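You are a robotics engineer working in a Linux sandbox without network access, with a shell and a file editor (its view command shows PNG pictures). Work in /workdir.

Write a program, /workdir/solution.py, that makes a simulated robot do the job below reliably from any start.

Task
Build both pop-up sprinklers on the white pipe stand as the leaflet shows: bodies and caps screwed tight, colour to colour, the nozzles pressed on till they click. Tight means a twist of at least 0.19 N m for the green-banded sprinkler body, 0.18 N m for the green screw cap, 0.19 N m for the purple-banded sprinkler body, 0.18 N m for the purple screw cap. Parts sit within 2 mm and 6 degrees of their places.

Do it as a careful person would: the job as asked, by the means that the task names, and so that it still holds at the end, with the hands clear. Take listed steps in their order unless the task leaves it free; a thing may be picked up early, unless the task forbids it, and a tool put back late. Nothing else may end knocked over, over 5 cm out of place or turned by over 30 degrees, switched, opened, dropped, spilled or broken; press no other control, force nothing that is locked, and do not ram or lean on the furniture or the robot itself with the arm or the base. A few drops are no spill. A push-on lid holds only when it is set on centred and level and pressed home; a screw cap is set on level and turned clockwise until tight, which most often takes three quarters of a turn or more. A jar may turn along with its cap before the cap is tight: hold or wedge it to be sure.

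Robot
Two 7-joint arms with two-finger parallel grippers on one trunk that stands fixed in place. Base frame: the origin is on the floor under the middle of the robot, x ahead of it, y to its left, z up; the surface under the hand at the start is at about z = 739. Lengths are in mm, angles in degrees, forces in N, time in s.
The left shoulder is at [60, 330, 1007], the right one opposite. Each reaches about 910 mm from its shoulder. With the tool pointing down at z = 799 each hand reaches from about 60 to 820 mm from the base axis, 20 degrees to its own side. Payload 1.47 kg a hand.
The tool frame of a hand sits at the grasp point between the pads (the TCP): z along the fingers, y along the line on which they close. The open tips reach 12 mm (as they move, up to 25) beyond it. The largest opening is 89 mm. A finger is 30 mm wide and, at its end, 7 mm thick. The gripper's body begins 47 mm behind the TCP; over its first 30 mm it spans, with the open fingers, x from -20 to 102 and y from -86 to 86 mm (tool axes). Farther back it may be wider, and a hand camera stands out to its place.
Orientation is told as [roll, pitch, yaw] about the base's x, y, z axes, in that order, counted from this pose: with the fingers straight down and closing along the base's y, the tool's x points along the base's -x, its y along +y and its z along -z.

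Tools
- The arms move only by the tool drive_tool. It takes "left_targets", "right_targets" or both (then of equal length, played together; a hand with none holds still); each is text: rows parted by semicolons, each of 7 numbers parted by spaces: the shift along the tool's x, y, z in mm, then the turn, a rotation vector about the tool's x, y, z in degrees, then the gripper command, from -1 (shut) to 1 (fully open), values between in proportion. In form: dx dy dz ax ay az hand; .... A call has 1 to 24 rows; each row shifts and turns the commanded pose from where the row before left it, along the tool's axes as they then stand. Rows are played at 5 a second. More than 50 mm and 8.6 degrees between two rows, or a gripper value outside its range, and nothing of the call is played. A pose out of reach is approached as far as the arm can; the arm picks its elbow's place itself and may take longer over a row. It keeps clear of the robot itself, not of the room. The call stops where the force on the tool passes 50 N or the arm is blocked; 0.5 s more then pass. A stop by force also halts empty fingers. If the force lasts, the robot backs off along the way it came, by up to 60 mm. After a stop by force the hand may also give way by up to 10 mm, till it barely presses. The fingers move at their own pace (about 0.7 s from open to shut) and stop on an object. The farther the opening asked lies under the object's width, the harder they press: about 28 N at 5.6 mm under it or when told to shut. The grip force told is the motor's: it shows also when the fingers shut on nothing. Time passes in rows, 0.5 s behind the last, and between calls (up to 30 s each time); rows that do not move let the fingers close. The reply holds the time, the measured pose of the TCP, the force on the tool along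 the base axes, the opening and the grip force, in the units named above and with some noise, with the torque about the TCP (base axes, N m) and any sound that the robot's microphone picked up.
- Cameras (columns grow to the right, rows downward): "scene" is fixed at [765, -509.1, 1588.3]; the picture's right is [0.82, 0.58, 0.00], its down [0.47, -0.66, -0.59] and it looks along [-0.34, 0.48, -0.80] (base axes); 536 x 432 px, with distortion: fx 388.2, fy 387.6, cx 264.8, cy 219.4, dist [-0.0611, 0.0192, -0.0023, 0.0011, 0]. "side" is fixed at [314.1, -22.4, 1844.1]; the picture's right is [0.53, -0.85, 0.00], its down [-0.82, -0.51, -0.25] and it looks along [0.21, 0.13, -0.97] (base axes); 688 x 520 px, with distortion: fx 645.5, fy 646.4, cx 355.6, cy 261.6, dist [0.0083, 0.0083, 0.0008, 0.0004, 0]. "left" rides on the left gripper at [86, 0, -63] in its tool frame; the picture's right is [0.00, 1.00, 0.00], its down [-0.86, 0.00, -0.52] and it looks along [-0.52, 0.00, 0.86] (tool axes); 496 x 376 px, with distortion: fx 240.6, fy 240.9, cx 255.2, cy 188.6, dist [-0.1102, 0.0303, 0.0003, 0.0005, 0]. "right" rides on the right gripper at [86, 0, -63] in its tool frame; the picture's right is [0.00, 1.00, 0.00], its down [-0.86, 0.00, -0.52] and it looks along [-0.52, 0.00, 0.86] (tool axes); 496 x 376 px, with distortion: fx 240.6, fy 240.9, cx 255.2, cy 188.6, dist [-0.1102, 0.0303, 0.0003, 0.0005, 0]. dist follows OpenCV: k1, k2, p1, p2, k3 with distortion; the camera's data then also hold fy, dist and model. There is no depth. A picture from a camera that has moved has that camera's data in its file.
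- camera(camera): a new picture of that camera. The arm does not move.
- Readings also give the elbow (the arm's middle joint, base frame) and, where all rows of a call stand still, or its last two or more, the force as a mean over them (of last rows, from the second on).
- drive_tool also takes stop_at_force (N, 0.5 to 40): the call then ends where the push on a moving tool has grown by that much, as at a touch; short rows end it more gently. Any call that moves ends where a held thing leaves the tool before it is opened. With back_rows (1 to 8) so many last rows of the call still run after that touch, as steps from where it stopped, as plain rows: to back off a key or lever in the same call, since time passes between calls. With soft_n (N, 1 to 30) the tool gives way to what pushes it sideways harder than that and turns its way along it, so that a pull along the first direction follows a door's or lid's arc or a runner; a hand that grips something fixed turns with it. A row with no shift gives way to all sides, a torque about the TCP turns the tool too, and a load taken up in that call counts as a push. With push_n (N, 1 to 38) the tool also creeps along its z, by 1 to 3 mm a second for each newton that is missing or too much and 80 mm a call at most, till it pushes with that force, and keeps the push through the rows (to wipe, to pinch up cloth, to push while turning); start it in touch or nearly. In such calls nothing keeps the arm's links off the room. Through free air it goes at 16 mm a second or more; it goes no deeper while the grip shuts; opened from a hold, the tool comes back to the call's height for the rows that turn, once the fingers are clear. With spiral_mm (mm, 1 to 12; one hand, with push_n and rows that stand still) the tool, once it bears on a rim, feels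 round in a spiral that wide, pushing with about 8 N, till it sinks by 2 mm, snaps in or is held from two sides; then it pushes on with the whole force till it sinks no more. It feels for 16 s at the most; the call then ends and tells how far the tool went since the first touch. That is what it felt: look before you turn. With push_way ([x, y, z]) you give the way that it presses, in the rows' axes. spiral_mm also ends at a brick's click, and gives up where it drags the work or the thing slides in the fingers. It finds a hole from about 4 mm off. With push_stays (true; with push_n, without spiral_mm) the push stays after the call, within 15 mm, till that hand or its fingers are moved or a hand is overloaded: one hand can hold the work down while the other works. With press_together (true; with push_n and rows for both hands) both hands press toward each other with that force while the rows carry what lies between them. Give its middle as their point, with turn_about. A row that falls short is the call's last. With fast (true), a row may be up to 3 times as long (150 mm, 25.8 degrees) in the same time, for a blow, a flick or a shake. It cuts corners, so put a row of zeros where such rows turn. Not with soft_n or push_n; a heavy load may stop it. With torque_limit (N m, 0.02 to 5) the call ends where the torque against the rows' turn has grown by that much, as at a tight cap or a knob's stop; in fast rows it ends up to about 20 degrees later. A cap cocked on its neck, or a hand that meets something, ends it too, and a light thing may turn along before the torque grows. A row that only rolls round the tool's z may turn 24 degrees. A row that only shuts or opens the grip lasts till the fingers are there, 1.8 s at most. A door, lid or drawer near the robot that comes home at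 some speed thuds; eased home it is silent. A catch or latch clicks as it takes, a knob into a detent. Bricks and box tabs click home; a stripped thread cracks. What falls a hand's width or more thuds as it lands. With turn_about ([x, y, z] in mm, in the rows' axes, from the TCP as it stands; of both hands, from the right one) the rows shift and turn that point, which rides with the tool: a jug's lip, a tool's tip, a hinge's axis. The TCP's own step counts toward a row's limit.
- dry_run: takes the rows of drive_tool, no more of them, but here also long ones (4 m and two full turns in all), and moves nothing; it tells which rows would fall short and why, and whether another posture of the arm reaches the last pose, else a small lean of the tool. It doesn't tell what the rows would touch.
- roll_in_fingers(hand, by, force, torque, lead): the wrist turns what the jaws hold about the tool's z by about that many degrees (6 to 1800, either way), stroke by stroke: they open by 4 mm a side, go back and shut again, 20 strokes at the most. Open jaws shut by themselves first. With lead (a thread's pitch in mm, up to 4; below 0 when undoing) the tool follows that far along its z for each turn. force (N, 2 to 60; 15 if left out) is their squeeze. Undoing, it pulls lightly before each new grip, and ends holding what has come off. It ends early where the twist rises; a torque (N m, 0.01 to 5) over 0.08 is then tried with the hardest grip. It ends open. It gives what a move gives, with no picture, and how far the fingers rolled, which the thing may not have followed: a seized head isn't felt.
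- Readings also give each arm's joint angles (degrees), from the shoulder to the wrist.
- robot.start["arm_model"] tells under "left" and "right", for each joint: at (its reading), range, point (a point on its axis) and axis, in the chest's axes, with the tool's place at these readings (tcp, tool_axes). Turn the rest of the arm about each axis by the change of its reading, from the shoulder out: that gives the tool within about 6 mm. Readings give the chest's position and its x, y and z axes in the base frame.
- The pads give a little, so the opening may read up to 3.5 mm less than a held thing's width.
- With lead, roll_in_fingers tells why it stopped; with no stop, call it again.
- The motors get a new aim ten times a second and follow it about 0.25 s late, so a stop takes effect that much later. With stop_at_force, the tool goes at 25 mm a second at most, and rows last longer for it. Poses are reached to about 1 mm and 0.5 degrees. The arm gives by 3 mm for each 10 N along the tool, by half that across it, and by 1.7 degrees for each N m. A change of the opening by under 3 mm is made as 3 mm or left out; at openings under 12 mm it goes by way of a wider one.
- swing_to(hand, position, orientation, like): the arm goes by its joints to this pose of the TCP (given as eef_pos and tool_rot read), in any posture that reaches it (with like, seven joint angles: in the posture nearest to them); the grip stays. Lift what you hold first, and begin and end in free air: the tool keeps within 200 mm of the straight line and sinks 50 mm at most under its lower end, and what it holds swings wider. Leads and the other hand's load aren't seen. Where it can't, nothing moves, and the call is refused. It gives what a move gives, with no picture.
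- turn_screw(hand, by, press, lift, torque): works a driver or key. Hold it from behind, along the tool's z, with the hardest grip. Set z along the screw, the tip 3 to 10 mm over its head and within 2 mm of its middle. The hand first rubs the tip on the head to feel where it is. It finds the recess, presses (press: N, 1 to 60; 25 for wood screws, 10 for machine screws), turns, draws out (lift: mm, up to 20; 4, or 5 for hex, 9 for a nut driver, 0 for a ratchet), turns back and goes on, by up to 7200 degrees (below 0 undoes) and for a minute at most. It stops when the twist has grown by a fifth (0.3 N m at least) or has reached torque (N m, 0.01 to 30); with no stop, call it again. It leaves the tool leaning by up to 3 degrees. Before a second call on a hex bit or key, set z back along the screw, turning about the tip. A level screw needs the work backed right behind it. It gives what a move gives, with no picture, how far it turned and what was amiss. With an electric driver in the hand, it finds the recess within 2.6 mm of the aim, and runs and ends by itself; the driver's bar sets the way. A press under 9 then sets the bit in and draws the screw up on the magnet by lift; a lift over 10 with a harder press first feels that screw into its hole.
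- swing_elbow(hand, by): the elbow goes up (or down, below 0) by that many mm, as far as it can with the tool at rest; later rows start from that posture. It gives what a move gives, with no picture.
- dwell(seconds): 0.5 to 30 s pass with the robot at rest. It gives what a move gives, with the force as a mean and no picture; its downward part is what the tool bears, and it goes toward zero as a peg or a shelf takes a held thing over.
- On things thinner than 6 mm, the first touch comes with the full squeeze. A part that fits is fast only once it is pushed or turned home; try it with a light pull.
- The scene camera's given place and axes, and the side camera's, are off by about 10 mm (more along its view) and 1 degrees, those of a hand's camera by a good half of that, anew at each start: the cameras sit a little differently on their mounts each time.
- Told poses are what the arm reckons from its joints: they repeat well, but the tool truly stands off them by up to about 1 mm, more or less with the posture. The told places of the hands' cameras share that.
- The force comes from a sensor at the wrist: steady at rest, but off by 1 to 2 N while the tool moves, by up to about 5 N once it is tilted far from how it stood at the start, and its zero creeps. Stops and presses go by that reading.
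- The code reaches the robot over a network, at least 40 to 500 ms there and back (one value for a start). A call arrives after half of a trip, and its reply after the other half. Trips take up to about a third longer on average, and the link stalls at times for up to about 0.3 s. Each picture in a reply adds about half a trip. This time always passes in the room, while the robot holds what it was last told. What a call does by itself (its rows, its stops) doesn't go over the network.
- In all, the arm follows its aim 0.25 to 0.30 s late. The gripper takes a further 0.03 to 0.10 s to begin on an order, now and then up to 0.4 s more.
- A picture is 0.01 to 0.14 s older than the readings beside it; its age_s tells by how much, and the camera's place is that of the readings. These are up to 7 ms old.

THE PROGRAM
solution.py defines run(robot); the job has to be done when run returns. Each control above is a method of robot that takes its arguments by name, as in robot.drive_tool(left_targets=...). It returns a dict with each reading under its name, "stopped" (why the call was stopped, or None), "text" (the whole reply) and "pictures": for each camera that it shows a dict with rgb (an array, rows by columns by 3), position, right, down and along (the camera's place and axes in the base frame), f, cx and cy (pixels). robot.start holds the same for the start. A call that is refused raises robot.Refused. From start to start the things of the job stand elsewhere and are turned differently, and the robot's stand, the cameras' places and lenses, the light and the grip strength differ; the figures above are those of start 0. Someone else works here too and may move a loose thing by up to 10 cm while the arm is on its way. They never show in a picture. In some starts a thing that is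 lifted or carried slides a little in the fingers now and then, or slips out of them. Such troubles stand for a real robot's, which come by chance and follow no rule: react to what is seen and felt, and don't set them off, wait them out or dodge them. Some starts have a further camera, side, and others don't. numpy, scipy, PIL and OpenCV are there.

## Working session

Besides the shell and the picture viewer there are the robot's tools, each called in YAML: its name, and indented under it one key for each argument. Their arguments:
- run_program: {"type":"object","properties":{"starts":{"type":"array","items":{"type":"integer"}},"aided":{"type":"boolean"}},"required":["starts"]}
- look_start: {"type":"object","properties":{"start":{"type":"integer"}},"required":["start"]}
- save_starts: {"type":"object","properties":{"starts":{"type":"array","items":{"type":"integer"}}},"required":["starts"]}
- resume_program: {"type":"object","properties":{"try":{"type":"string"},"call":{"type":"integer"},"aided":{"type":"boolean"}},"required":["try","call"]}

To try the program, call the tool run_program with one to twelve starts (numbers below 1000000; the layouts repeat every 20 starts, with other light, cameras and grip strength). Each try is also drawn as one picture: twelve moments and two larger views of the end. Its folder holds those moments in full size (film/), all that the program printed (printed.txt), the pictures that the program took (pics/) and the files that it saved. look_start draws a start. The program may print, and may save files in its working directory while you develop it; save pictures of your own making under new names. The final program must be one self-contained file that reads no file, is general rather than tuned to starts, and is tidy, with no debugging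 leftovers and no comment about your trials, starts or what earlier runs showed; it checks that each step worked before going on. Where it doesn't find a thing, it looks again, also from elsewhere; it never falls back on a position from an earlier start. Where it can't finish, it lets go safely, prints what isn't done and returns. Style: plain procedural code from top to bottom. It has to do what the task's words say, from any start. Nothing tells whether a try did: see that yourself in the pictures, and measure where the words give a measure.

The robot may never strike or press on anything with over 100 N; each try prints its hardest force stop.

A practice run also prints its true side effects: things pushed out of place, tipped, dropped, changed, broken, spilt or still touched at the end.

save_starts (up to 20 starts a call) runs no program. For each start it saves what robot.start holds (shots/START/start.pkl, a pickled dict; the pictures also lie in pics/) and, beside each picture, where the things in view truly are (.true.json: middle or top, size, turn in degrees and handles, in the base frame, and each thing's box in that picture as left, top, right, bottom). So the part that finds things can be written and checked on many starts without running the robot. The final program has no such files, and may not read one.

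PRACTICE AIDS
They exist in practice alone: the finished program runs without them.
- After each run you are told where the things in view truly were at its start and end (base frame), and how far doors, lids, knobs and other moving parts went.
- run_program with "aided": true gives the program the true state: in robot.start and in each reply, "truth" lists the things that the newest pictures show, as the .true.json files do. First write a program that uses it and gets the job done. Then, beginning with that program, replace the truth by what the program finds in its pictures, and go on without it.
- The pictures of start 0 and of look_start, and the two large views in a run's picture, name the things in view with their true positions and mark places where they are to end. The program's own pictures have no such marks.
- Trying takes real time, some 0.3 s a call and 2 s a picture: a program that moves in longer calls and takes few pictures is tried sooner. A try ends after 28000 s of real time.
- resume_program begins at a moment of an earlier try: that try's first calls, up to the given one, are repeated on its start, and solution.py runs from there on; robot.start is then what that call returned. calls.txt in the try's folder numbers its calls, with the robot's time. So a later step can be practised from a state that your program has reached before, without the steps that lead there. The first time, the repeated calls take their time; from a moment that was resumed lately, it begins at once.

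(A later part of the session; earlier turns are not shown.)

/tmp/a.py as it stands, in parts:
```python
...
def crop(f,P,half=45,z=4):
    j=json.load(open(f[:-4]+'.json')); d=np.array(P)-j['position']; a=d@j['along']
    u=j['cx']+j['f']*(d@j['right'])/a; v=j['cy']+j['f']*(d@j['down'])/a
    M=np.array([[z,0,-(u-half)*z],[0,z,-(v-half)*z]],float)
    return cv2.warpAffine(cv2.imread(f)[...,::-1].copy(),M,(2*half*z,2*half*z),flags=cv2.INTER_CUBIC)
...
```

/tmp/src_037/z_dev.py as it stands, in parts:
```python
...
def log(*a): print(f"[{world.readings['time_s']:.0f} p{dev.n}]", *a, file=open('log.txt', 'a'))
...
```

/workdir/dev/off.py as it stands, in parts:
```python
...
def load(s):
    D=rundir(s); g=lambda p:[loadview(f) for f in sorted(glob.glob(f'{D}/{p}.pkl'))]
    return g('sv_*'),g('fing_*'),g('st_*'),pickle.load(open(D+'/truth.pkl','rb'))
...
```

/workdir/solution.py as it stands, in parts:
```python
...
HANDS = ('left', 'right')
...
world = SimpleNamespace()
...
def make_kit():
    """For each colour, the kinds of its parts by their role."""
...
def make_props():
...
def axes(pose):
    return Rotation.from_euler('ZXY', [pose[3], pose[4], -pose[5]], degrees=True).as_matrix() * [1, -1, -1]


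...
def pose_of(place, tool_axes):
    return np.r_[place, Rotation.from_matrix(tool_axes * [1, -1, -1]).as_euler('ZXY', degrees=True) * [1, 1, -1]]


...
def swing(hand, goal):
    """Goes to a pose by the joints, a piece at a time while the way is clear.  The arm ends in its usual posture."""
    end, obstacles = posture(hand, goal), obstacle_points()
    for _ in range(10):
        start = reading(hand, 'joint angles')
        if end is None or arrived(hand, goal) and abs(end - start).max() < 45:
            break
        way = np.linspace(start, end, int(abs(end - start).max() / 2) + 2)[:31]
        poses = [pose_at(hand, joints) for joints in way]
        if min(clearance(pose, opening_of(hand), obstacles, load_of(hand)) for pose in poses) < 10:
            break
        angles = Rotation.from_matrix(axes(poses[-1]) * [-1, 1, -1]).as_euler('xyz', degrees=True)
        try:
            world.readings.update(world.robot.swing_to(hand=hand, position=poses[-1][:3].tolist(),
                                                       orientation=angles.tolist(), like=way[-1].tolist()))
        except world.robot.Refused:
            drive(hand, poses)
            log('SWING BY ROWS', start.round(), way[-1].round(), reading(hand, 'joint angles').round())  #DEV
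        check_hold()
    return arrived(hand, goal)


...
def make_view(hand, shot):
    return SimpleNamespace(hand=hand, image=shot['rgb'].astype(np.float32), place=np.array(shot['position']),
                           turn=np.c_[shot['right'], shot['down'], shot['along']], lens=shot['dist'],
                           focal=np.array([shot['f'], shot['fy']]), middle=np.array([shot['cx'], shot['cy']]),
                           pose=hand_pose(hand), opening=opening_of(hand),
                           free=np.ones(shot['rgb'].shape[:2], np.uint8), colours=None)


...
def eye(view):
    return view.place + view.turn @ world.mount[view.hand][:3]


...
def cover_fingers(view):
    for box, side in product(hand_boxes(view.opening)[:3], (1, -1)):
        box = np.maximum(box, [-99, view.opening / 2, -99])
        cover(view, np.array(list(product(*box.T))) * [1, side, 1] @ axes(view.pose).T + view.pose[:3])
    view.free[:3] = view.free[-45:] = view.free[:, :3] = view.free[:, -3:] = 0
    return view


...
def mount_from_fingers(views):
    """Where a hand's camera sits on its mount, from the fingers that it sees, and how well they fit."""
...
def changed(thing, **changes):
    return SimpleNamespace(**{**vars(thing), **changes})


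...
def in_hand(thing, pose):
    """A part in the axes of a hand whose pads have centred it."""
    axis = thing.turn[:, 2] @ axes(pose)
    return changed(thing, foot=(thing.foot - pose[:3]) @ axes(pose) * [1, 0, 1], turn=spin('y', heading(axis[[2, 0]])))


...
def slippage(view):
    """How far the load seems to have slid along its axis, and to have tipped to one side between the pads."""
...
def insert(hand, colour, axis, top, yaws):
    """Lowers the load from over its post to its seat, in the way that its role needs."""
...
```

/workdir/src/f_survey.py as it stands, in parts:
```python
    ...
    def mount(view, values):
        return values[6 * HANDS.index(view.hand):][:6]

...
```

```bash
cd /workdir && cat src/g_plan.py; grep -n "^def " src/f_survey.py; sed -n '/^def look(/,/^def inspect_post/p' src/f_survey.py; sed -n '/^def survey/,$p' src/f_survey.py
```

```text
# ---------------------------------------------------------------- choosing grips

SLACK = 14
TILTS = (0, 8, -8, 16, -16, 28, -28, 35, -35, 45, -45, 55, 62)


def upright(thing):
    return thing.turn[2, 2] > 0.5


def lying(thing):
    return abs(thing.turn[2, 2]) < 0.5


def in_hand(thing, pose):
    """A part in the axes of a hand whose pads have centred it."""
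    axis = thing.turn[:, 2] @ axes(pose)
    return changed(thing, foot=(thing.foot - pose[:3]) @ axes(pose) * [1, 0, 1], turn=spin('y', heading(axis[[2, 0]])))


def carried():
    """The part in the hand, in the base frame."""
    pose = hand_pose(world.load.hand)
    return changed(world.load, foot=pose[:3] + axes(pose) @ world.load.foot, turn=axes(pose) @ world.load.turn)


def slant(load):
    """The tilt at which the hand holds its load upright."""
    return heading(load.turn[[2, 0], 2] * [-1, 1])


def can_stand(load):
    return abs(slant(load)) < 70


def holding(load, foot, yaw):
    """The pose that stands the load on that foot; a load that the hand cannot stand up is laid on its side."""
    pose = np.array([0, 0, 0, yaw, 0, slant(load) - (0 if can_stand(load) else np.copysign(90, slant(load)))])
    return shifted(pose, foot - axes(pose) @ load.foot)


def off_table(pose, opening):
    return shifted(pose, max(0, 0.5 - ground_gaps(pose, opening)[0]) * UP)


def laid(load, spot, yaw):
    """The pose that sets the load down on a spot of the table, and the part as it then rests."""
    rest = load.kind.rests[not can_stand(load)]
    foot = np.r_[spot, world.table + rest[0]]
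    pose = holding(load, foot, yaw)
    turn = spin('z', heading(axes(pose) @ load.turn[:, 2])) @ spin('y', rest[1])
    return pose, changed(load, rest=rest, foot=foot, turn=turn)


def grasp(thing, tilt, yaw, share=1):
    """The pose that grips a part at that share of its usual height, and the load that this gives.

    A part that lies low is taken with the low corner of the pads.
    """
    kind = thing.kind
    if lying(thing):
        yaw += wrap(2 * (heading(thing.turn[:, 2]) - yaw)) / 2
    from_above = upright(thing) and (kind.role != 'seal' or tilt == 0)
    hold = share * kind.holds[0 if from_above else 1 if lying(thing) else 2]
    width = 2 * max(radius for radius, _, low, high, _ in kind.tubes if low - 5.5 < hold < high + 5.5)
    point, pose = placed(thing, hold * UP), np.array([0., 0, 0, yaw, 0, tilt])
    for aside in -np.sign(tilt) * np.arange(11):
        pose[:3] = point - axes(pose) @ [aside, 0, tip_length(width) - 5.5]
        if ground_gaps(pose, width)[0] > 1.5:
            break
    pose = off_table(pose, width)
    return pose, changed(in_hand(thing, pose), width=width, hold=hold)


def over_post(load, colour, yaw, aside):
    """The pose that holds the load over a post, so far aside that the camera sees past it."""
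    foot = post(colour).foot + (stack_height(colour) + hover(load)) * UP
    return holding(load, foot - aside * spin('z', yaw)[:, 0], yaw)


def work_yaws(hand, load, colour):
    """The longest clockwise run of yaws at which the hand can bring its load onto a post."""
    foot, obstacles = post(colour).foot, obstacle_points()
    obstacles = obstacles[norm((obstacles - foot)[:, :2], axis=1) > 25]
    runs = [[]]
    for yaw in heading(foot - SHOULDER[hand]) + np.arange(147, -148, -21):
        low, opening = holding(load, foot + seat(colour, load.kind.role) * UP, yaw), load.width + SLACK
        if room(hand, low, opening, obstacles) > 5 and all(
                access(hand, over_post(load, colour, yaw, aside), opening, obstacles, load) > 5 for aside in (0, 25)):
            runs[-1].append(yaw)
        else:
            runs.append([])
    return max(runs, key=len)


def can_fit(hand, load, colour):
    return can_stand(load) and len(work_yaws(hand, load, colour)) > 3 * (load.kind.role in ('body', 'cap'))


def free_room():
    """How far each cell lies from the nearest thing or edge of the table."""
    return ndimage.distance_transform_edt(vacant_cells([world.stand, *world.loose]), CELL)


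def skimming(load, polar, obstacles):
    """A polar pose at the least height that leaves room round hand and load, and how far the load could fall."""
    pose = from_polar(load.hand, polar)
    ground = world.table - (placed(load, load.kind.bulk) @ axes(pose)[2]).min()
    for fall in hover(load) + np.arange(8, 240, 20):
        lifted = raised(load.hand, polar * [1, 1, 0, 1, 1, 1], ground + fall, False)
        if abs(lifted[0] - polar[0]) > 30:
            break
        if room(load.hand, from_polar(load.hand, lifted), load.width, obstacles, load) > hover(load):
            return lifted, fall
    return polar, np.inf


def low_way(load, goal):
    """Polar poses that lead to the goal so that a load that slipped out would fall least far, and onto bare table."""
    hand, obstacles, free, best = load.hand, obstacle_points(), free_room(), (np.inf, [])
    start, end = to_polar(hand, hand_pose(hand)), to_polar(hand, goal)
    for bend in sorted(grid(2, 1, 2), key=norm):
        middle, risk, corners = (start + end) / 2 + np.r_[bend * [70, 9], 0, 0, 0, 0], 0, [start]
        for pose in sweep(hand, start, middle, 20) + sweep(hand, middle, end, 20)[1:]:
            polar, fall = skimming(load, to_polar(hand, pose), obstacles)
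            risk += 30 + fall + 3 * max(40 - lookup(free.T, (pose[:2] - CORNER) / CELL), 0)
            height = max(corners[-1][2], polar[2])
            corners += [raised(hand, place, height, False) for place in (corners[-1], polar) if place[2] < height - 5]
            corners.append(polar)
            if risk >= best[0]:
                break
        else:
            best = risk, corners + [end]
    return best[1]


def staging(hand, load, colour, origin):
    """A free spot where the hand can set its load down for the hand that works best at the post, and a yaw for it.

    A part that is laid on its side keeps far from the table's edge, and leaves room for a grip that stands it up.
    """
    foot, obstacles = post(colour).foot, obstacle_points()
    fitter = min(HANDS, key=lambda other: abs(norm((foot - SHOULDER[other])[:2]) - 470))
    free, inland = free_room()[::9, ::9], ndimage.distance_transform_edt(world.top, CELL)[::9, ::9]
    spots = np.argwhere(free > 45) * 9 * CELL + CORNER
    safety = 10 * np.minimum(free, 90) + 4 * np.minimum(inland, 120 if can_stand(load) else 250)
    costs = norm(spots - origin[:2], axis=1) + norm(spots - foot[:2], axis=1) - safety[free > 45]
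    spots = [spot for spot in spots[np.argsort(costs)] if 340 < norm(spot - SHOULDER[fitter][:2]) < 620
             and norm(spot - SHOULDER[hand][:2]) < 720 and SIDE[fitter] * spot[1] > -230]
    best = 6, None
    for spot, turn in product(spots[:80], (0, 35, -35, 70, -70, 110, -110, 145, -145)):
        yaw = heading(spot - SHOULDER[hand][:2]) + turn
        pose, part = laid(load, spot, yaw)
        gap = access(hand, off_table(pose, load.width), load.width + SLACK, obstacles, load)
        if lying(part) and gap > best[0]:
            next_grip, _ = grasp(part, 55, heading(-part.turn[:, 2]))
            gap = min(gap, max(access(other, next_grip, load.width + SLACK, obstacles) for other in HANDS))
        if gap > best[0]:
            best = gap, (spot, yaw)
        if best[0] > 20:
            break
    return best[1]


def goes_direct(hand, thing, load, colour):
    """Whether a grip also serves at the post.  Parts that are pressed or screwed go on at a slant only if they must."""
    if abs(slant(load)) > 1 and load.kind.role not in ('stem', 'spring', 'filter'):
        if not upright(thing) or any(can_fit(other, grasp(thing, 0, 0)[1], colour) for other in HANDS):
            return False
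    return can_fit(hand, load, colour)


def strain(hand, pose):
    """How far a pose lies from those that suit the arm best."""
    distance, _, _, roll, _, _ = to_polar(hand, pose)
    return (abs(roll) + abs(distance - 480)) / 20


def grip_options(thing):
    """All grips of a part with their costs, each for setting it down on the way and for going straight to the post."""
    turns, shares = ((0, 180), (1, 0.7, 0.45, 0.2)) if lying(thing) else (range(0, 360, 15), [1])
    for hand, tilt, turn, share in product(HANDS, TILTS, turns, shares):
        pose, load = grasp(thing, tilt, heading(thing.turn[:, 2]) + turn, share)
        release, _ = laid(load, (0, 0), 0)
        fall = max(-ground_gaps(release, load.width)[0], 0)
        repeats = sum(norm(np.r_[(pose - old)[:3], wrap(pose - old)[3:]]) < 25 for old in world.tried)
        cost = (15 * (tilt != 0) + (tilt ** 2 + release[5] ** 2) / 45 + strain(hand, pose)
                + 100 * (1 - share) + 60 * repeats)
        if abs(slant(load)) < 156:
            yield cost + (100 if can_stand(load) else 400) + 20 * fall, False, hand, pose, share, load
        if share == 1 and can_stand(load):
            yield cost, True, hand, pose, share, load


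def plan(thing, colour):
    """The hand and the grip to pick a part with, if there is any, and whether it then goes straight to its post."""
    obstacles, works, best = obstacle_points(thing), {}, (np.inf, None)
    for cost, direct, hand, pose, share, load in sorted(grip_options(thing), key=lambda option: option[0]):
        key = direct, hand, round(slant(load)), share
        if cost >= best[0] or not works.get(key, True):
            continue
        gap = access(hand, pose, load.width + SLACK, obstacles)
        cost += max(14 - gap, 0) ** 2
        if gap < 1 or cost >= best[0]:
            continue
        if key not in works:
            works[key] = goes_direct(hand, thing, load, colour) if direct else staging(hand, load, colour, thing.foot)
        if works[key]:
            best = cost, (hand, (pose[5], pose[3], share), direct)
    log('PLAN', thing.kind.name, thing.foot.round(), np.round(best[0]), best[1])  #DEV
    return best[1]
11:def lookouts(hand, shift=0):
16:def calibrate(hand):
32:def adjust(views):
58:def obstacle_points(without=None):
65:def find_stand(views):
70:def layers(views):
74:def table_only(view):
84:def post(colour, shown=SEATS):
90:def loose_kinds(role):
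96:def matches(role, views, layer, region=True, propped=False):
109:def best_apart(choices):
119:def find_all(role, views, layer):
130:def survey():
167:def find(kind, colour):
178:def viewpoints(hand, target, yaw):
194:def look(hand):
203:def look_from(hand, pose):
210:def presence(thing, views):
218:def inspect(hand, target, yaw):
231:def inspect_post(hand, colour, yaw):
def look(hand):
    """A picture in which the fingers and their load count as hidden."""
    view = cover_fingers(take_view(hand))
    if load_of(hand):
        follow_load(view)
        cover(view, placed(carried(), world.load.kind.bulk * [1.2, 1.2, 1]))
    return view


def look_from(hand, pose):
    travel(hand, pose)
    if not load_of(hand) and world.opening[hand] < WIDE_OPEN:
        grip(hand, WIDE_OPEN)
    return look(hand)


def presence(thing, views):
    """How much of a thing's place is not bare in the best of the views; 1 if none of them sees that place."""
    colour = COLOURS.index('wood' if thing.kind.role in ('holder', 'spring') else 'any')
    points = placed(thing, np.vstack([points for points, _ in thing.kind.patches]))
    samples = [lookup(colours_of(view), project(view, points)).mean(0) for view in views]
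    return max((sample[colour] / sample[-1] for sample in samples if sample[-1] > 0.4), default=1)


def inspect(hand, target, yaw):
    """Two views of a place, after making sure that the things round it still are where they were."""
    views = [look_from(hand, pose) for pose in viewpoints(hand, target, yaw)]
    near = [thing for thing in (world.stand, *world.loose) if norm((thing.foot - target)[:2]) < 250]
    log('  near', min([(round(float(presence(thing, views)), 2), thing.kind.name) for thing in near], default=0))  #DEV
    for thing in near:
        if presence(thing, views) < 0.3:
            world.doubt = True
            world.loose = [other for other in world.loose if other is not thing]
            raise Retry(f'the {thing.kind.name} is not where it was')
    return views


def inspect_post(hand, colour, yaw):
def survey():
    """Looks over the whole table, each time from other places, and finds everything on it."""
    views = []
    for hand in HANDS:
        if hand not in world.finger_views:
            calibrate(hand)
        for pose in lookouts(hand, (0, 30, -20)[world.surveys % 3]):
            if posture(hand, pose) is not None:
                views.append(look_from(hand, pose))
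        world.tone[hand] = table_tone([view for view in views if view.hand == hand])
    world.stand = find_stand(views)
    if not world.surveys:
        adjust(views)
    layer = layers(views)
    before_robot = footprint(np.array(list(product((0, world.stand.foot[0]), (-400, 400)))))
    table, = search(world.props.table, (0, 0), layer, region=before_robot)
    world.rim = placed(table, np.r_[border(1390, 5, 375), border(-1390, 745, 375)])
    top = footprint(world.rim)
    world.leaflet, = search(world.props.leaflet, (0, 0), layer, ndimage.minimum_filter(top, 30))
    top &= ~footprint(skin(world.leaflet))
    views = [table_only(view) for view in views]
    layer = layers(views)
    covered = (layer(0)[COLOURS.index('bare')] < 100) & top
    world.clutter = ndimage.maximum_filter(ndimage.minimum_filter(covered, 20), 34)
    world.top, world.loose = ndimage.maximum_filter(top, 9), []
    for role in SEARCH_ORDER:
        world.loose += find_all(role, views, layer)
        [dev_found('survey', thing) for thing in world.loose if thing.kind.role == role]  #DEV
    if len(world.loose) < sum(len(loose_kinds(role)) for role in SEARCH_ORDER): log('MISSING, found', [thing.kind.name for thing in world.loose])  #DEV
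    unknown = (layer(0)[COLOURS.index('any')] > 150) & (free_room() > 9)
    world.clutter |= ndimage.maximum_filter(ndimage.minimum_filter(unknown, 2), 8)
    if not world.surveys:
        adjust(views)
    log('table', round(world.table, 1), 'stand', world.stand.foot.round(1), round(world.stand.score, 2), round(world.stand.support, 2))  #DEV
    world.surveys, world.doubt, world.post_views = world.surveys + 1, False, []


def find(kind, colour):
    """The loose part of that kind that lies nearest to the post of that colour."""
    for _ in range(4):
        found = [thing for thing in world.loose if thing.kind is kind]
        if found and not world.doubt:
            foot = post(colour).foot
            return min(found, key=lambda thing: norm(thing.foot - foot) - norm(thing.foot - world.stand.foot))
        survey()
    raise RuntimeError(f'the {kind.name} is nowhere to be seen')


def viewpoints(hand, target, yaw):
    """Two poses at a safe height that see the target from different sides, the last one near that yaw."""
    obstacles, poses = obstacle_points(), []
    for tilt, turn, rise in product((0, 15, -15, 30, 45), range(-180, 180, 30), (0, 60)):
        pose = np.array([0., 0, 0, yaw + turn, 0, tilt])
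        ahead, _, along = axes(pose).T
        line = target - 35 * ahead * bool(world.load)
        pose[:3] = line + along * (safe_height(world.load) + rise - line[2]) / along[2]
        if room(hand, pose, opening_of(hand) if world.load else WIDE_OPEN, obstacles, world.load) > 18:
            poses.append((abs(tilt) + rise / 2, pose[:3] + 86 * ahead - 63 * along, pose))
    if not poses:
        raise Retry(f'the {hand} hand cannot look there')
    _, camera, last = min(poses, key=lambda option: option[0] + abs(option[2][3] - yaw) / 10)
    return min(poses, key=lambda option: option[0] - min(norm(option[1] - camera), 145))[2], last


def look(hand):
    """A picture in which the fingers and their load count as hidden."""
    view = cover_fingers(take_view(hand))
    if load_of(hand):
        follow_load(view)
        cover(view, placed(carried(), world.load.kind.bulk * [1.2, 1.2, 1]))
    return view


def look_from(hand, pose):
    travel(hand, pose)
    if not load_of(hand) and world.opening[hand] < WIDE_OPEN:
        grip(hand, WIDE_OPEN)
    return look(hand)


def presence(thing, views):
    """How much of a thing's place is not bare in the best of the views; 1 if none of them sees that place."""
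    colour = COLOURS.index('wood' if thing.kind.role in ('holder', 'spring') else 'any')
    points = placed(thing, np.vstack([points for points, _ in thing.kind.patches]))
    samples = [lookup(colours_of(view), project(view, points)).mean(0) for view in views]
    return max((sample[colour] / sample[-1] for sample in samples if sample[-1] > 0.4), default=1)


def inspect(hand, target, yaw):
    """Two views of a place, after making sure that the things round it still are where they were."""
    views = [look_from(hand, pose) for pose in viewpoints(hand, target, yaw)]
    near = [thing for thing in (world.stand, *world.loose) if norm((thing.foot - target)[:2]) < 250]
    log('  near', min([(round(float(presence(thing, views)), 2), thing.kind.name) for thing in near], default=0))  #DEV
    for thing in near:
        if presence(thing, views) < 0.3:
            world.doubt = True
            world.loose = [other for other in world.loose if other is not thing]
            raise Retry(f'the {thing.kind.name} is not where it was')
    return views


def inspect_post(hand, colour, yaw):
    """Two views of the top of a post, in which the stand is found anew, since work on it may shift it."""
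    views = inspect(hand, post(colour).foot + stack_height(colour) * UP, yaw)
    before = world.stand  #DEV
    world.stand = found_anew(world.stand, views)
    log('  stand', (world.stand.foot - before.foot).round(1), round(world.stand.merit, 2))  #DEV
    if world.stand.merit < 0.9:
        world.doubt = True
        raise Retry('the stand is not where it was')
    return views
```

```bash
cd /workdir && grep -h "FITTED seal" runs/02[5-9]*/log.txt runs/03*/log.txt | cut -c1-90 | tail -70; echo; grep -B3 -A6 "SLID" runs/02[5-9]*/log.txt runs/03*/log.txt | grep -E "SLID|FITTED" | cut -c6-120 | tail -70
```

```text
[1312 p87]   FITTED seal [ 0.  -0.1  1.1] [-3.3  1.6 17.9] False
[1450 p96]   FITTED seal [ 0.2 -0.1  1.4] [-1.4 -1.3 19.9] False
[1442 p87]   FITTED seal [0.5 0.  1. ] [-2.6 -2.8 20.8] False
[1598 p96]   FITTED seal [ 0.1 -0.1  0.9] [-3.6  2.3 24.6] False
[1406 p99]   FITTED seal [0.7 0.2 1. ] [-3.8  1.3 20.4] False
[1584 p113]   FITTED seal [-0.1  0.   0.8] [-1.8  1.  19.9] False
[1271 p87]   FITTED seal [0.3 0.1 0.6] [-1.3  0.9 23.1] False
[1393 p96]   FITTED seal [-0.   0.2  1.1] [-2.7 -1.7 14.7] False
[1620 p104]   FITTED seal [ 0.1 -0.   1.2] [-2.4  1.9 21.4] False
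[1764 p113]   FITTED seal [-0.4  0.   1.2] [-3.7  0.4 23.2] False
[1483 p92]   FITTED seal [-1.4  0.2  0.8] [-4.1  1.  23.7] False
[1624 p101]   FITTED seal [0.6 0.2 0.5] [-0.9 -1.4 23.9] False
[1494 p109]   FITTED seal [ 0.2 -0.1  0.6] [-2.7  0.4 24.4] False
[1624 p118]   FITTED seal [0.2 0.1 0.9] [-1.4 -1.3 22.3] False
[1535 p108]   FITTED seal [0.1 0.1 1.3] [-2.4 -1.7 19.3] False
[1659 p117]   FITTED seal [ 0.6 -0.   1.1] [-1.8  0.9 14.3] False
[1570 p113]   FITTED seal [0.4 0.2 1.3] [-2.6  0.9 17.5] False
[1697 p122]   FITTED seal [ 0.5 -0.3  1.5] [-3.7  2.2 18.5] False
[1318 p87]   FITTED seal [-0.2  0.3  0.8] [-4.   1.8 21.4] False
[1444 p96]   FITTED seal [ 0.4 -0.3  1. ] [-1.8 -1.3 14.5] False
[1458 p92]   FITTED seal [0.4 0.1 1.1] [-4.   2.4 21.3] False
[1598 p101]   FITTED seal [0.2 0.  0.8] [-2.  -2.5 21.3] False
[1484 p87]   FITTED seal [0.2 0.2 1.2] [-3.9  0.3 15.7] False
[1630 p96]   FITTED seal [0.2 0.2 1.2] [-4.8  2.4 20.4] False
[1621 p87]   FITTED seal [-0.1 -0.1  1.2] [-3.7  0.7 16.6] False
[1779 p96]   FITTED seal [0.2 0.1 0.9] [-1.3 -1.6 21.3] False
[1580 p109]   FITTED seal [-0.  -0.1  0.4] [-2.8  1.3 24.7] False
[1714 p118]   FITTED seal [ 0.  -0.   1.1] [-3.1 -3.  19.3] False
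[1319 p87]   FITTED seal [ 0.2 -0.   1.4] [-3.1  0.8 17.3] False
[1508 p101]   FITTED seal [-0.5  0.3  0.8] [-3.2  2.6 21.5] False
[1331 p87]   FITTED seal [0.3 0.1 1.3] [-4.8  0.2 20.8] False
[1464 p96]   FITTED seal [ 0.1 -0.1  0.8] [-2.3  0.7 19.9] False
[1351 p87]   FITTED seal [-0.   0.1  1. ] [-3.3 -0.4 19.7] False
[1485 p96]   FITTED seal [ 0.  -0.3  1.2] [-3.   2.9 17.1] False
[2029 p134]   FITTED seal [-0.1  0.4  0.6] [-2.8  0.3 27.5] False
[2150 p143]   FITTED seal [ 0.1 -0.   1.1] [-2.1 -0.5 18.3] False
[1330 p87]   FITTED seal [0.3 0.  0.9] [-3.   1.  23.4] False
[1458 p96]   FITTED seal [0.3 0.1 0.9] [-1.5 -1.3 16. ] False
[1473 p87]   FITTED seal [0.4 0.2 1. ] [-3.5  1.7 21.7] False
[1867 p117]   FITTED seal [0.3 0.2 1.2] [-2.5 -2.3 11.5] False
[1462 p104]   FITTED seal [ 0.3 -0.1  0.8] [-1.3  1.5 21.3] False
[1604 p113]   FITTED seal [0.2 0.  0.9] [-2.6 -2.8 19.7] False
[1442 p87]   FITTED seal [0.4 0.2 0.8] [-2.3 -2.6 23. ] False
[1588 p96]   FITTED seal [ 0.2 -0.3  1.1] [-1.8  1.1 19.3] False
[1306 p87]   FITTED seal [ 0.2 -0.1  0.9] [-4.2  1.7 25.3] False
[1491 p101]   FITTED seal [-0.3  0.1  0.2] [-1.7  1.4 24.2] False
[1282 p87]   FITTED seal [0.2 0.1 0.8] [-3.1  2.7 15.5] False
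[1405 p96]   FITTED seal [ 0.3 -0.1  1.3] [-1.8 -1.6 22.3] False
[1770 p133]   FITTED seal [ 0.  -0.5  0.9] [-3.3  0.3 14.2] False
[1895 p142]   FITTED seal [0.3 0.2 0.9] [-3.  -1.3 17.2] False
[1541 p87]   FITTED seal [0.3 0.1 1.1] [-3.9 -1.4 16.9] False
[1692 p96]   FITTED seal [ 0.2 -0.1  1.1] [-2.9  1.9 20.3] False
[1605 p92]   FITTED seal [-0.2 -0.2  1. ] [-2.2 -0.6 17.9] False
[1932 p120]   FITTED seal [0.3 0.1 0.9] [-0.8 -1.1 15.5] False

025_start78/log.txt:[587 p53]   SLID 2.0
026_start81/log.txt:[1255 p78]   SLID 1.8
026_start81/log.txt-[1308 p78]   FITTED tall spring [ 0.1  0.5 23.8] [-0.2 -0.   0.3] False
026_start81/log.txt:[2793 p164]   SLID -5.7
026_start83/log.txt:[444 p35]   SLID 1.5
028_start86/log.txt:[1466 p106]   SLID -1.9
028_start87/log.txt:[1009 p69]   SLID -1.7
028_start87/log.txt-[1043 p69]   FITTED short spring [-0.   0.6 19.6] [0.3 0.1 0. ] False
028_start90/log.txt:[1414 p78]   SLID 3.0
028_start90/log.txt-[1479 p78]   FITTED tall spring [-0.3  0.5 26.3] [-0.  -0.2 -0.9] False
028_start90/log.txt:[2871 p150]   SLID 5.1
028_start90/log.txt-[2897 p150]   FITTED red nozzle [-0.2  0.2  1.1] [-1.6  0.8 18.6] True
031_start92/log.txt:[189 p21]   SLID -2.5
031_start96/log.txt:[204 p21]   SLID 3.0
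031_start96/log.txt:[487 p35]   SLID -2.0
031_start97/log.txt:[756 p63]   SLID 2.2
031_start97/log.txt:[952 p64]   SLID -3.2
031_start97/log.txt:[1019 p71]   SLID 2.2
031_start97/log.txt-[1163 p71]   FITTED purple body [-0.1 -0.4  4.3] [-0.4  0.   9.9] False
037_start101/log.txt:[1249 p78]   SLID 1.8
037_start101/log.txt-[1311 p78]   FITTED tall spring [-0.4 -0.2 23.1] [ 0.1 -0.4  0.2] False
037_start103/log.txt:[993 p69]   SLID -1.7
037_start103/log.txt-[1026 p69]   FITTED short spring [-0.5  0.9 19.7] [0.3 0.1 0.4] False
037_start104/log.txt:[1038 p88]   SLID -7.7
037_start104/log.txt-[1161 p88]   FITTED purple body [-2.3 -2.1  3.2] [-1.4  0.6 11.2] False
037_start105/log.txt:[1355 p78]   SLID -1.7
037_start105/log.txt-[1412 p78]   FITTED tall spring [ 2.4  0.3 21.3] [-0.1 -0.1  0.3] False
037_start105/log.txt:[2415 p123]   SLID -2.2
037_start105/log.txt-[2433 p123]   FITTED filter [ 0.7  0.4 12.9] [-0.1  0.3  0.5] False
```

```bash
cd /workdir && sed -n '/^def calibrate/,/^def obstacle_points/p' src/f_survey.py; ls runs/047_start152/pics | head -4; cat > dev/t70.py <<'E'
import sys, json, glob; sys.path.insert(0,'.')
import solution as S
from solution import *
from PIL import Image
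S.log=print
vars(world).update(kit=make_kit(), props=make_props(), table=743.4, mount=dict.fromkeys(HANDS, np.zeros(6)), load=None, readings={})
j=json.load(open(sorted(glob.glob('runs/047_start152/pics/*left.json'))[0]))
p=np.array([541.6,117.,908.7,-24.2,-0.1,-0.1])
C=axes(p).T@np.c_[j['right'],j['down'],j['along']]; c=(np.array(j['position'])-p[:3])@axes(p)
print(c, C.round(3))
def view(n, opening):
    f=f'runs/046_start152/pics/{n}_left'
    j=json.load(open(f+'.json')); j['rgb']=np.array(Image.open(f+'.png').convert('RGB'))
    A=np.c_[j['right'],j['down'],j['along']]@C.T
    pose=pose_of(np.array(j['position'])-A@c, A)
    S.hand_pose=lambda h: pose; S.opening_of=lambda h: opening
    return S.make_view('left', j)
for o in (22,23.2,30,40):
    m,s=mount_from_fingers([view('014',88.7), view('1098',23.2)]); break
print(m.round(2), s); world.mount['left']=m
kind=world.kit['green']['seal']
g=view('1098',23.2); print(g.pose.round(2))
thing=SimpleNamespace(kind=kind, foot=np.r_[g.pose[:2],743.4], turn=np.eye(3), rest=(0,0))
for dx in (-0.6,-0.3,0,0.3,0.6):
  for dz in (-0.5,0,0.5):
    world.load=changed(in_hand(thing,g.pose), hand='left', width=24, hold=14.3); world.load.foot+= [dx,0,dz]
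    a=slippage(cover_fingers(view('1098',23.2)))[0]; b=slippage(cover_fingers(view('1106',23.2)))[0]
    print(dx,dz,world.load.foot.round(1),'slid', round(b-a,2))
E
python3 dev/t70.py
python3 - <<'E'
from PIL import Image
ims=[Image.open(f'/workdir/runs/046_start152/pics/{n}_left.png').crop((200,210,305,300)).resize((840,720),Image.BICUBIC).point(lambda v:min(255,v*1.8)) for n in (1098,1106)]
M=Image.new('RGB',(1680,720)); M.paste(ims[0],(0,0)); M.paste(ims[1],(840,0)); M.save('/workdir/v/a.png')
E
```

```text
def calibrate(hand):
    """Finds how the hand's camera sits on its mount, against another background if need be."""
    results = []
    for pose in lookouts(hand):
        travel(hand, pose)
        grip(hand, 20)
        narrow = take_view(hand)
        grip(hand, WIDE_OPEN)
        views = [take_view(hand), narrow]
        results.append((*mount_from_fingers(views), views))
        if results[-1][1] > 0.88:
            break
    log('mount', hand, [(result[0].round(2), result[1].round(2)) for result in results])  #DEV
    world.mount[hand], _, world.finger_views[hand] = max(results, key=lambda result: result[1])


def adjust(views):
    """Refines the cameras' mounts and the table's height till the fingers and the solid things fit in all views."""
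    def mount(view, values):
        return values[6 * HANDS.index(view.hand):][:6]

    def fingers(view, values):
        return axes(view.pose), view.pose[:3], mount(view, values) - ROUNDED_EDGES

    def resting(view, index, values):
        thing, (x, y, yaw) = things[index], values[13 + 3 * index:][:3]
        foot = np.r_[thing.foot[:2] + [x, y], values[12] + thing.rest[0]]
        return spin('z', yaw) @ thing.turn, foot, mount(view, values)

    things = [world.stand] + [thing for thing in world.loose if thing.kind.role in SEARCH_ORDER[:5]]
    sightings = 6 * [(*finger_sighting(view)[:2], partial(fingers, view))
                     for view in sum(world.finger_views.values(), [])]
    sightings += [(view, partial(outline, thing.kind.rods), partial(resting, view, index))
                  for view in views for index, thing in enumerate(things)]
    start = np.r_[world.mount['left'], world.mount['right'], world.stand.foot[2], np.zeros(3 * len(things))]
    values, _ = fit(sightings, start, np.full(len(start), 3), (3, 3, 2, 2, 1.5, 1.5))
    log('adjust', (values - start)[:13].round(2))  #DEV
    world.mount, world.table = dict(zip(HANDS, values[:12].reshape(2, 6))), values[12]
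    for index, thing in enumerate(things):
        thing.turn, thing.foot, _ = resting(views[0], index, values)


def obstacle_points(without=None):
1130_left.json
1130_left.png
1135_left.json
1135_left.png
[ 86.89680583   0.25643544 -62.85140712] [[-0.002 -0.855 -0.518]
 [ 1.    -0.001 -0.002]
 [ 0.002 -0.518  0.856]]
[ 1.11 -6.49 -5.48  0.48  0.3  -0.28] 0.46449578
[546.87 491.85 776.64  23.27   0.23  -0.19]
  load [ 0.6  0.5 -0.3 -0.3] [0.73] [0.72] -1.0 23.2
  load [ 0.6  0.6 -0.4 -0.2] [0.74] [0.72] -1.1 23.2
-0.6 -0.5 [-0.5  0.  32.7] slid -0.04
  load [ 0.4  0.2 -0.3 -0.3] [0.73] [0.72] -0.5 23.2
  load [ 0.8 -0.1 -0.3 -0.2] [0.73] [0.73] -0.6 23.2
-0.6 0 [-0.5  0.  33.2] slid -0.01
  load [ 0.6 -0.5 -0.3 -0.3] [0.73] [0.73] -0.0 23.2
  load [-0.4  0.3 -0.5 -0.2] [0.74] [0.74] -0.0 23.2
-0.6 0.5 [-0.5  0.  33.7] slid 0.0
  load [ 0.5  0.4 -0.2 -0.3] [0.73] [0.72] -0.8 23.2
  load [ 1.1 -0.2 -0.2 -0.2] [0.74] [0.72] -0.8 23.2
-0.3 -0.5 [-0.2  0.  32.7] slid -0.02
  load [-0.3  0.6 -0.3 -0.3] [0.73] [0.72] -0.3 23.2
  load [ 0.6 -0.2 -0.3 -0.2] [0.72] [0.72] -0.3 23.2
-0.3 0 [-0.2  0.  33.2] slid -0.02
  load [ 0.5 -0.6 -0.2 -0.3] [0.73] [0.73] 0.2 23.2
  load [ 0.4 -0.5 -0.3 -0.2] [0.73] [0.73] 0.2 23.2
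-0.3 0.5 [-0.2  0.  33.7] slid -0.04
  load [-0.7  1.1 -0.3 -0.3] [0.73] [0.7] -0.5 23.2
  load [ 0.9 -0.3 -0.1 -0.2] [0.74] [0.72] -0.5 23.2
0 -0.5 [ 0.1  0.  32.7] slid 0.01
  load [-0.4  0.4 -0.3 -0.3] [0.74] [0.71] -0.0 23.2
  load [-0.3  0.3 -0.4 -0.2] [0.74] [0.73] -0.1 23.2
0 0 [ 0.1  0.  33.2] slid -0.04
  load [-0.7  0.1 -0.3 -0.3] [0.73] [0.72] 0.5 23.2
  load [-0.2 -0.3 -0.4 -0.2] [0.74] [0.72] 0.4 23.2
0 0.5 [ 0.1  0.  33.7] slid -0.02
  load [-0.3  0.5 -0.3 -0.3] [0.73] [0.7] -0.3 23.2
  load [ 0.3 -0.  -0.2 -0.2] [0.73] [0.73] -0.3 23.2
0.3 -0.5 [ 0.4  0.  32.7] slid -0.01
  load [-0.5  0.2 -0.3 -0.3] [0.73] [0.71] 0.2 23.2
  load [ 0.2 -0.4 -0.2 -0.2] [0.73] [0.73] 0.2 23.2
0.3 0 [ 0.4  0.  33.2] slid -0.01
  load [-0.3 -0.5 -0.3 -0.3] [0.73] [0.72] 0.7 23.2
  load [-1.4  0.4 -0.4 -0.2] [0.76] [0.72] 0.8 23.2
0.3 0.5 [ 0.4  0.  33.7] slid 0.05
  load [-0.5  0.4 -0.2 -0.3] [0.73] [0.7] 0.0 23.2
  load [ 0.2 -0.1 -0.2 -0.2] [0.74] [0.74] -0.0 23.2
0.6 -0.5 [ 0.7  0.  32.7] slid -0.02
  load [-0.3 -0.3 -0.2 -0.3] [0.72] [0.7] 0.5 23.2
  load [-0.  -0.5 -0.2 -0.2] [0.74] [0.74] 0.5 23.2
0.6 0 [ 0.7  0.  33.2] slid -0.04
  load [-0.5 -0.6 -0.2 -0.3] [0.73] [0.72] 1.0 23.2
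  load [ 0.2 -1.1 -0.2 -0.2] [0.74] [0.73] 1.0 23.2
0.6 0.5 [ 0.7  0.  33.7] slid -0.03
```

View /workdir/v/a.png

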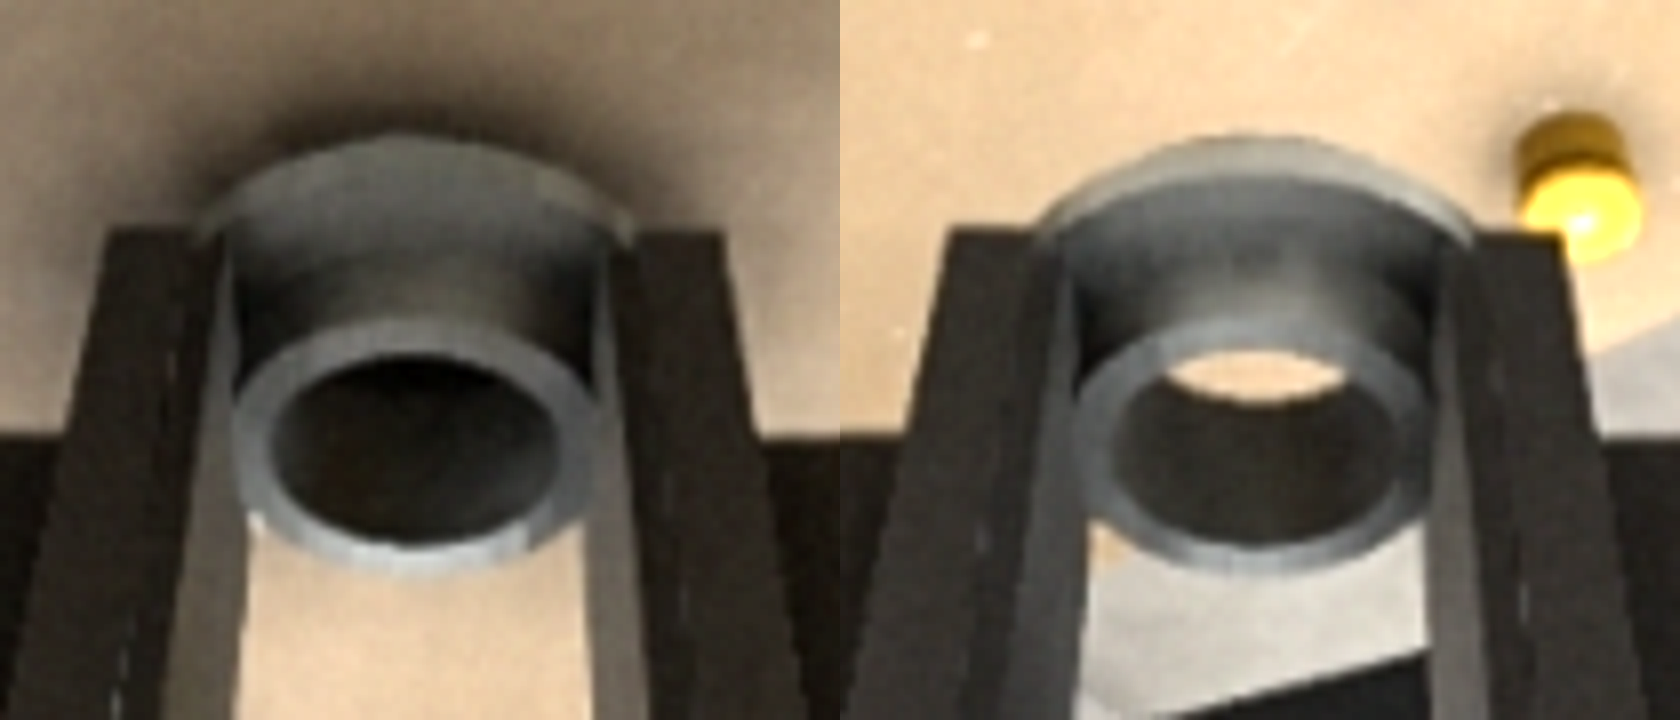

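```bash
cd /workdir && grep -h "  >>" runs/*/log.txt | sed -E 's/^\[[^]]*\] +>> //; s/[0-9.]+/N/g' | cut -c1-260 | sort | uniq -c | sort -rn | head -40; echo; grep "  >>" runs/*/log.txt | grep -i "force" | grep -v "stop_at_force" | cut -c1-330 | tail -30; echo; python3 - <<'E'
import glob
n=p=0
for f in sorted(glob.glob('runs/*/log.txt')):
    k=0
    for l in open(f):
        if '  aim' in l: k=0
        if 'PECK' in l: k+=1
        if 'FITTED seal' in l:
            n+=1
            if k: print(f,k,l.strip())
print(n)
E
grep -n "drive(\|follow_route(" src/*.py
```

```text
    119 stopped in row N (left hand): the torque grew by the amount asked; the commanded pose is now the measured one [] {'torque_limit': N} N
     91  ['heard: snap'] {} N
     82 stopped in row N (left hand): the force on the tool changed by as much as was asked; the commanded pose now lies on the row's line, as far along as the tool got [] {'stop_at_force': N} N
     77  ['stops so far: N, the hardest at N N'] {} N
     72 stopped in row N (right hand): the torque grew by the amount asked; the commanded pose is now the measured one [] {'torque_limit': N} N
     54 stopped in row N (right hand): the force on the tool changed by as much as was asked; the commanded pose now lies on the row's line, as far along as the tool got [] {'stop_at_force': N} N
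     12 stopped in row N (right hand): the held thing left the tool; the commanded pose is now the measured one [] {} N
      9 stopped in row N (left hand): the held thing left the tool; the commanded pose is now the measured one [] {} N
      7 stopped in row N (right hand): the held thing left the tool; the commanded pose is now the measured one ['heard: thud'] {} N
      5  ['heard: thud'] {} N
      4  ['the left forearm leant on something, up to N N'] {} N
      3 stopped in row N (left hand): the held thing left the tool; the commanded pose is now the measured one ['heard: thud'] {} N
      3  ['the left forearm leant on something, up to N N', 'hardest press of base, trunk or arm so far: N N'] {} N
      2 stopped in row N (left hand): the force on the tool passed its limit at N N (the readings are from after the stop); the commanded pose is now the measured one ['heard: snap'] {} N
      2  ['stops so far: N, the hardest at N N'] {'stop_at_force': N} N
      1 stopped in row N (right hand): the force on the tool passed its limit at N N (the readings are from after the stop); the commanded pose is now the measured one [] {} N
      1 stopped in row N (right hand): the force on the tool changed by as much as was asked; the commanded pose now lies on the row's line, as far along as the tool got ['stops so far: N, the hardest at N N'] {'stop_at_force': N} N
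      1 stopped in row N (left hand): the held thing left the tool; the commanded pose is now the measured one [] {'stop_at_force': N} N
      1 stopped in row N (left hand): the force on the tool passed its limit at N N (the readings are from after the stop); the commanded pose is now the measured one ['heard: snap', 'stops so far: N, the hardest at N N'] {} N
      1 stopped in row N (left hand): the force on the tool changed by as much as was asked; the commanded pose now lies on the row's line, as far along as the tool got ['hardest press of base, trunk or arm so far: N N'] {'stop_at_force': N} N
      1 stopped in row N (left hand): the arm was blocked (forearm on something outside); the commanded pose is now the measured one ['the left forearm leant on something, up to N N', 'hardest press of base, trunk or arm so far: N N'] {} N
      1  ['heard: snap', 'stops so far: N, the hardest at N N'] {} N

runs/019_start23/log.txt:[2440 p185]   >> stopped in row 1 (left hand): the force on the tool passed its limit at 50 N (the readings are from after the stop); the commanded pose is now the measured one ['heard: snap', 'stops so far: 1, the hardest at 50 N'] {} 0.0
runs/028_start87/log.txt:[2404 p150]   >> stopped in row 1 (left hand): the force on the tool passed its limit at 50 N (the readings are from after the stop); the commanded pose is now the measured one ['heard: snap'] {} 0.0
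runs/028_start89/log.txt:[2757 p155]   >> stopped in row 1 (left hand): the force on the tool passed its limit at 50 N (the readings are from after the stop); the commanded pose is now the measured one ['heard: snap'] {} 0.0
runs/031_start99/log.txt:[1862 p117]   >> stopped in row 1 (right hand): the force on the tool passed its limit at 50 N (the readings are from after the stop); the commanded pose is now the measured one [] {} 23.1

runs/019_start23/log.txt 1 [1594 p124]   FITTED seal [0.2 0.4 1. ] [-3.3  1.1 26.2] False
runs/019_start32/log.txt 3 [1658 p107]   FITTED seal [0.1 0.4 1.4] [-1.8 -0.  17. ] False
runs/020_start61/log.txt 2 [1489 p100]   FITTED seal [ 0.  -0.7  0.5] [-3.5  1.5 20.4] False
runs/021_start78/log.txt 1 [1767 p100]   FITTED seal [0.  0.1 1.2] [-2.3 -1.8 24.7] False
runs/022_start65/log.txt 1 [1349 p87]   FITTED seal [ 0.2 -0.1  0.4] [-3.6 -1.7 24.4] False
runs/026_start82/log.txt 1 [1406 p99]   FITTED seal [0.7 0.2 1. ] [-3.8  1.3 20.4] False
runs/031_start99/log.txt 1 [1867 p117]   FITTED seal [0.3 0.2 1.2] [-2.5 -2.3 11.5] False
102
src/c_motion.py:208:def drive(hand, poses, **options):
src/c_motion.py:220:        dev_drive(hand, reply, options)  #DEV
src/c_motion.py:238:    return drive(hand, np.linspace(start, start + change, count + 1), **options)
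src/c_motion.py:267:    drive(hand, [hand_pose(hand)] * 2)
src/c_motion.py:287:            drive(hand, poses)
src/c_motion.py:298:def follow_route(hand, goal):
src/c_motion.py:303:                drive(hand, sweep(hand, to_polar(hand, hand_pose(hand)), corner))
src/c_motion.py:313:        follow_route(hand, PARKED[hand])
src/c_motion.py:336:    if not wound_up(hand) and follow_route(hand, goal):
src/c_motion.py:342:        if not follow_route(hand, goal):
src/c_motion.py:352:        if wound_up(hand) or drive(hand, way[first:first + 17]):
src/h_work.py:194:    stopped = drive(hand, poses, **options)
src/h_work.py:233:    drive(hand, [holding(load, part.foot, start[3] + turn) for turn in np.linspace(0, back, int(back / 8.3) + 2)])
src/z_dev.py:29:def dev_drive(hand, reply, options):
```

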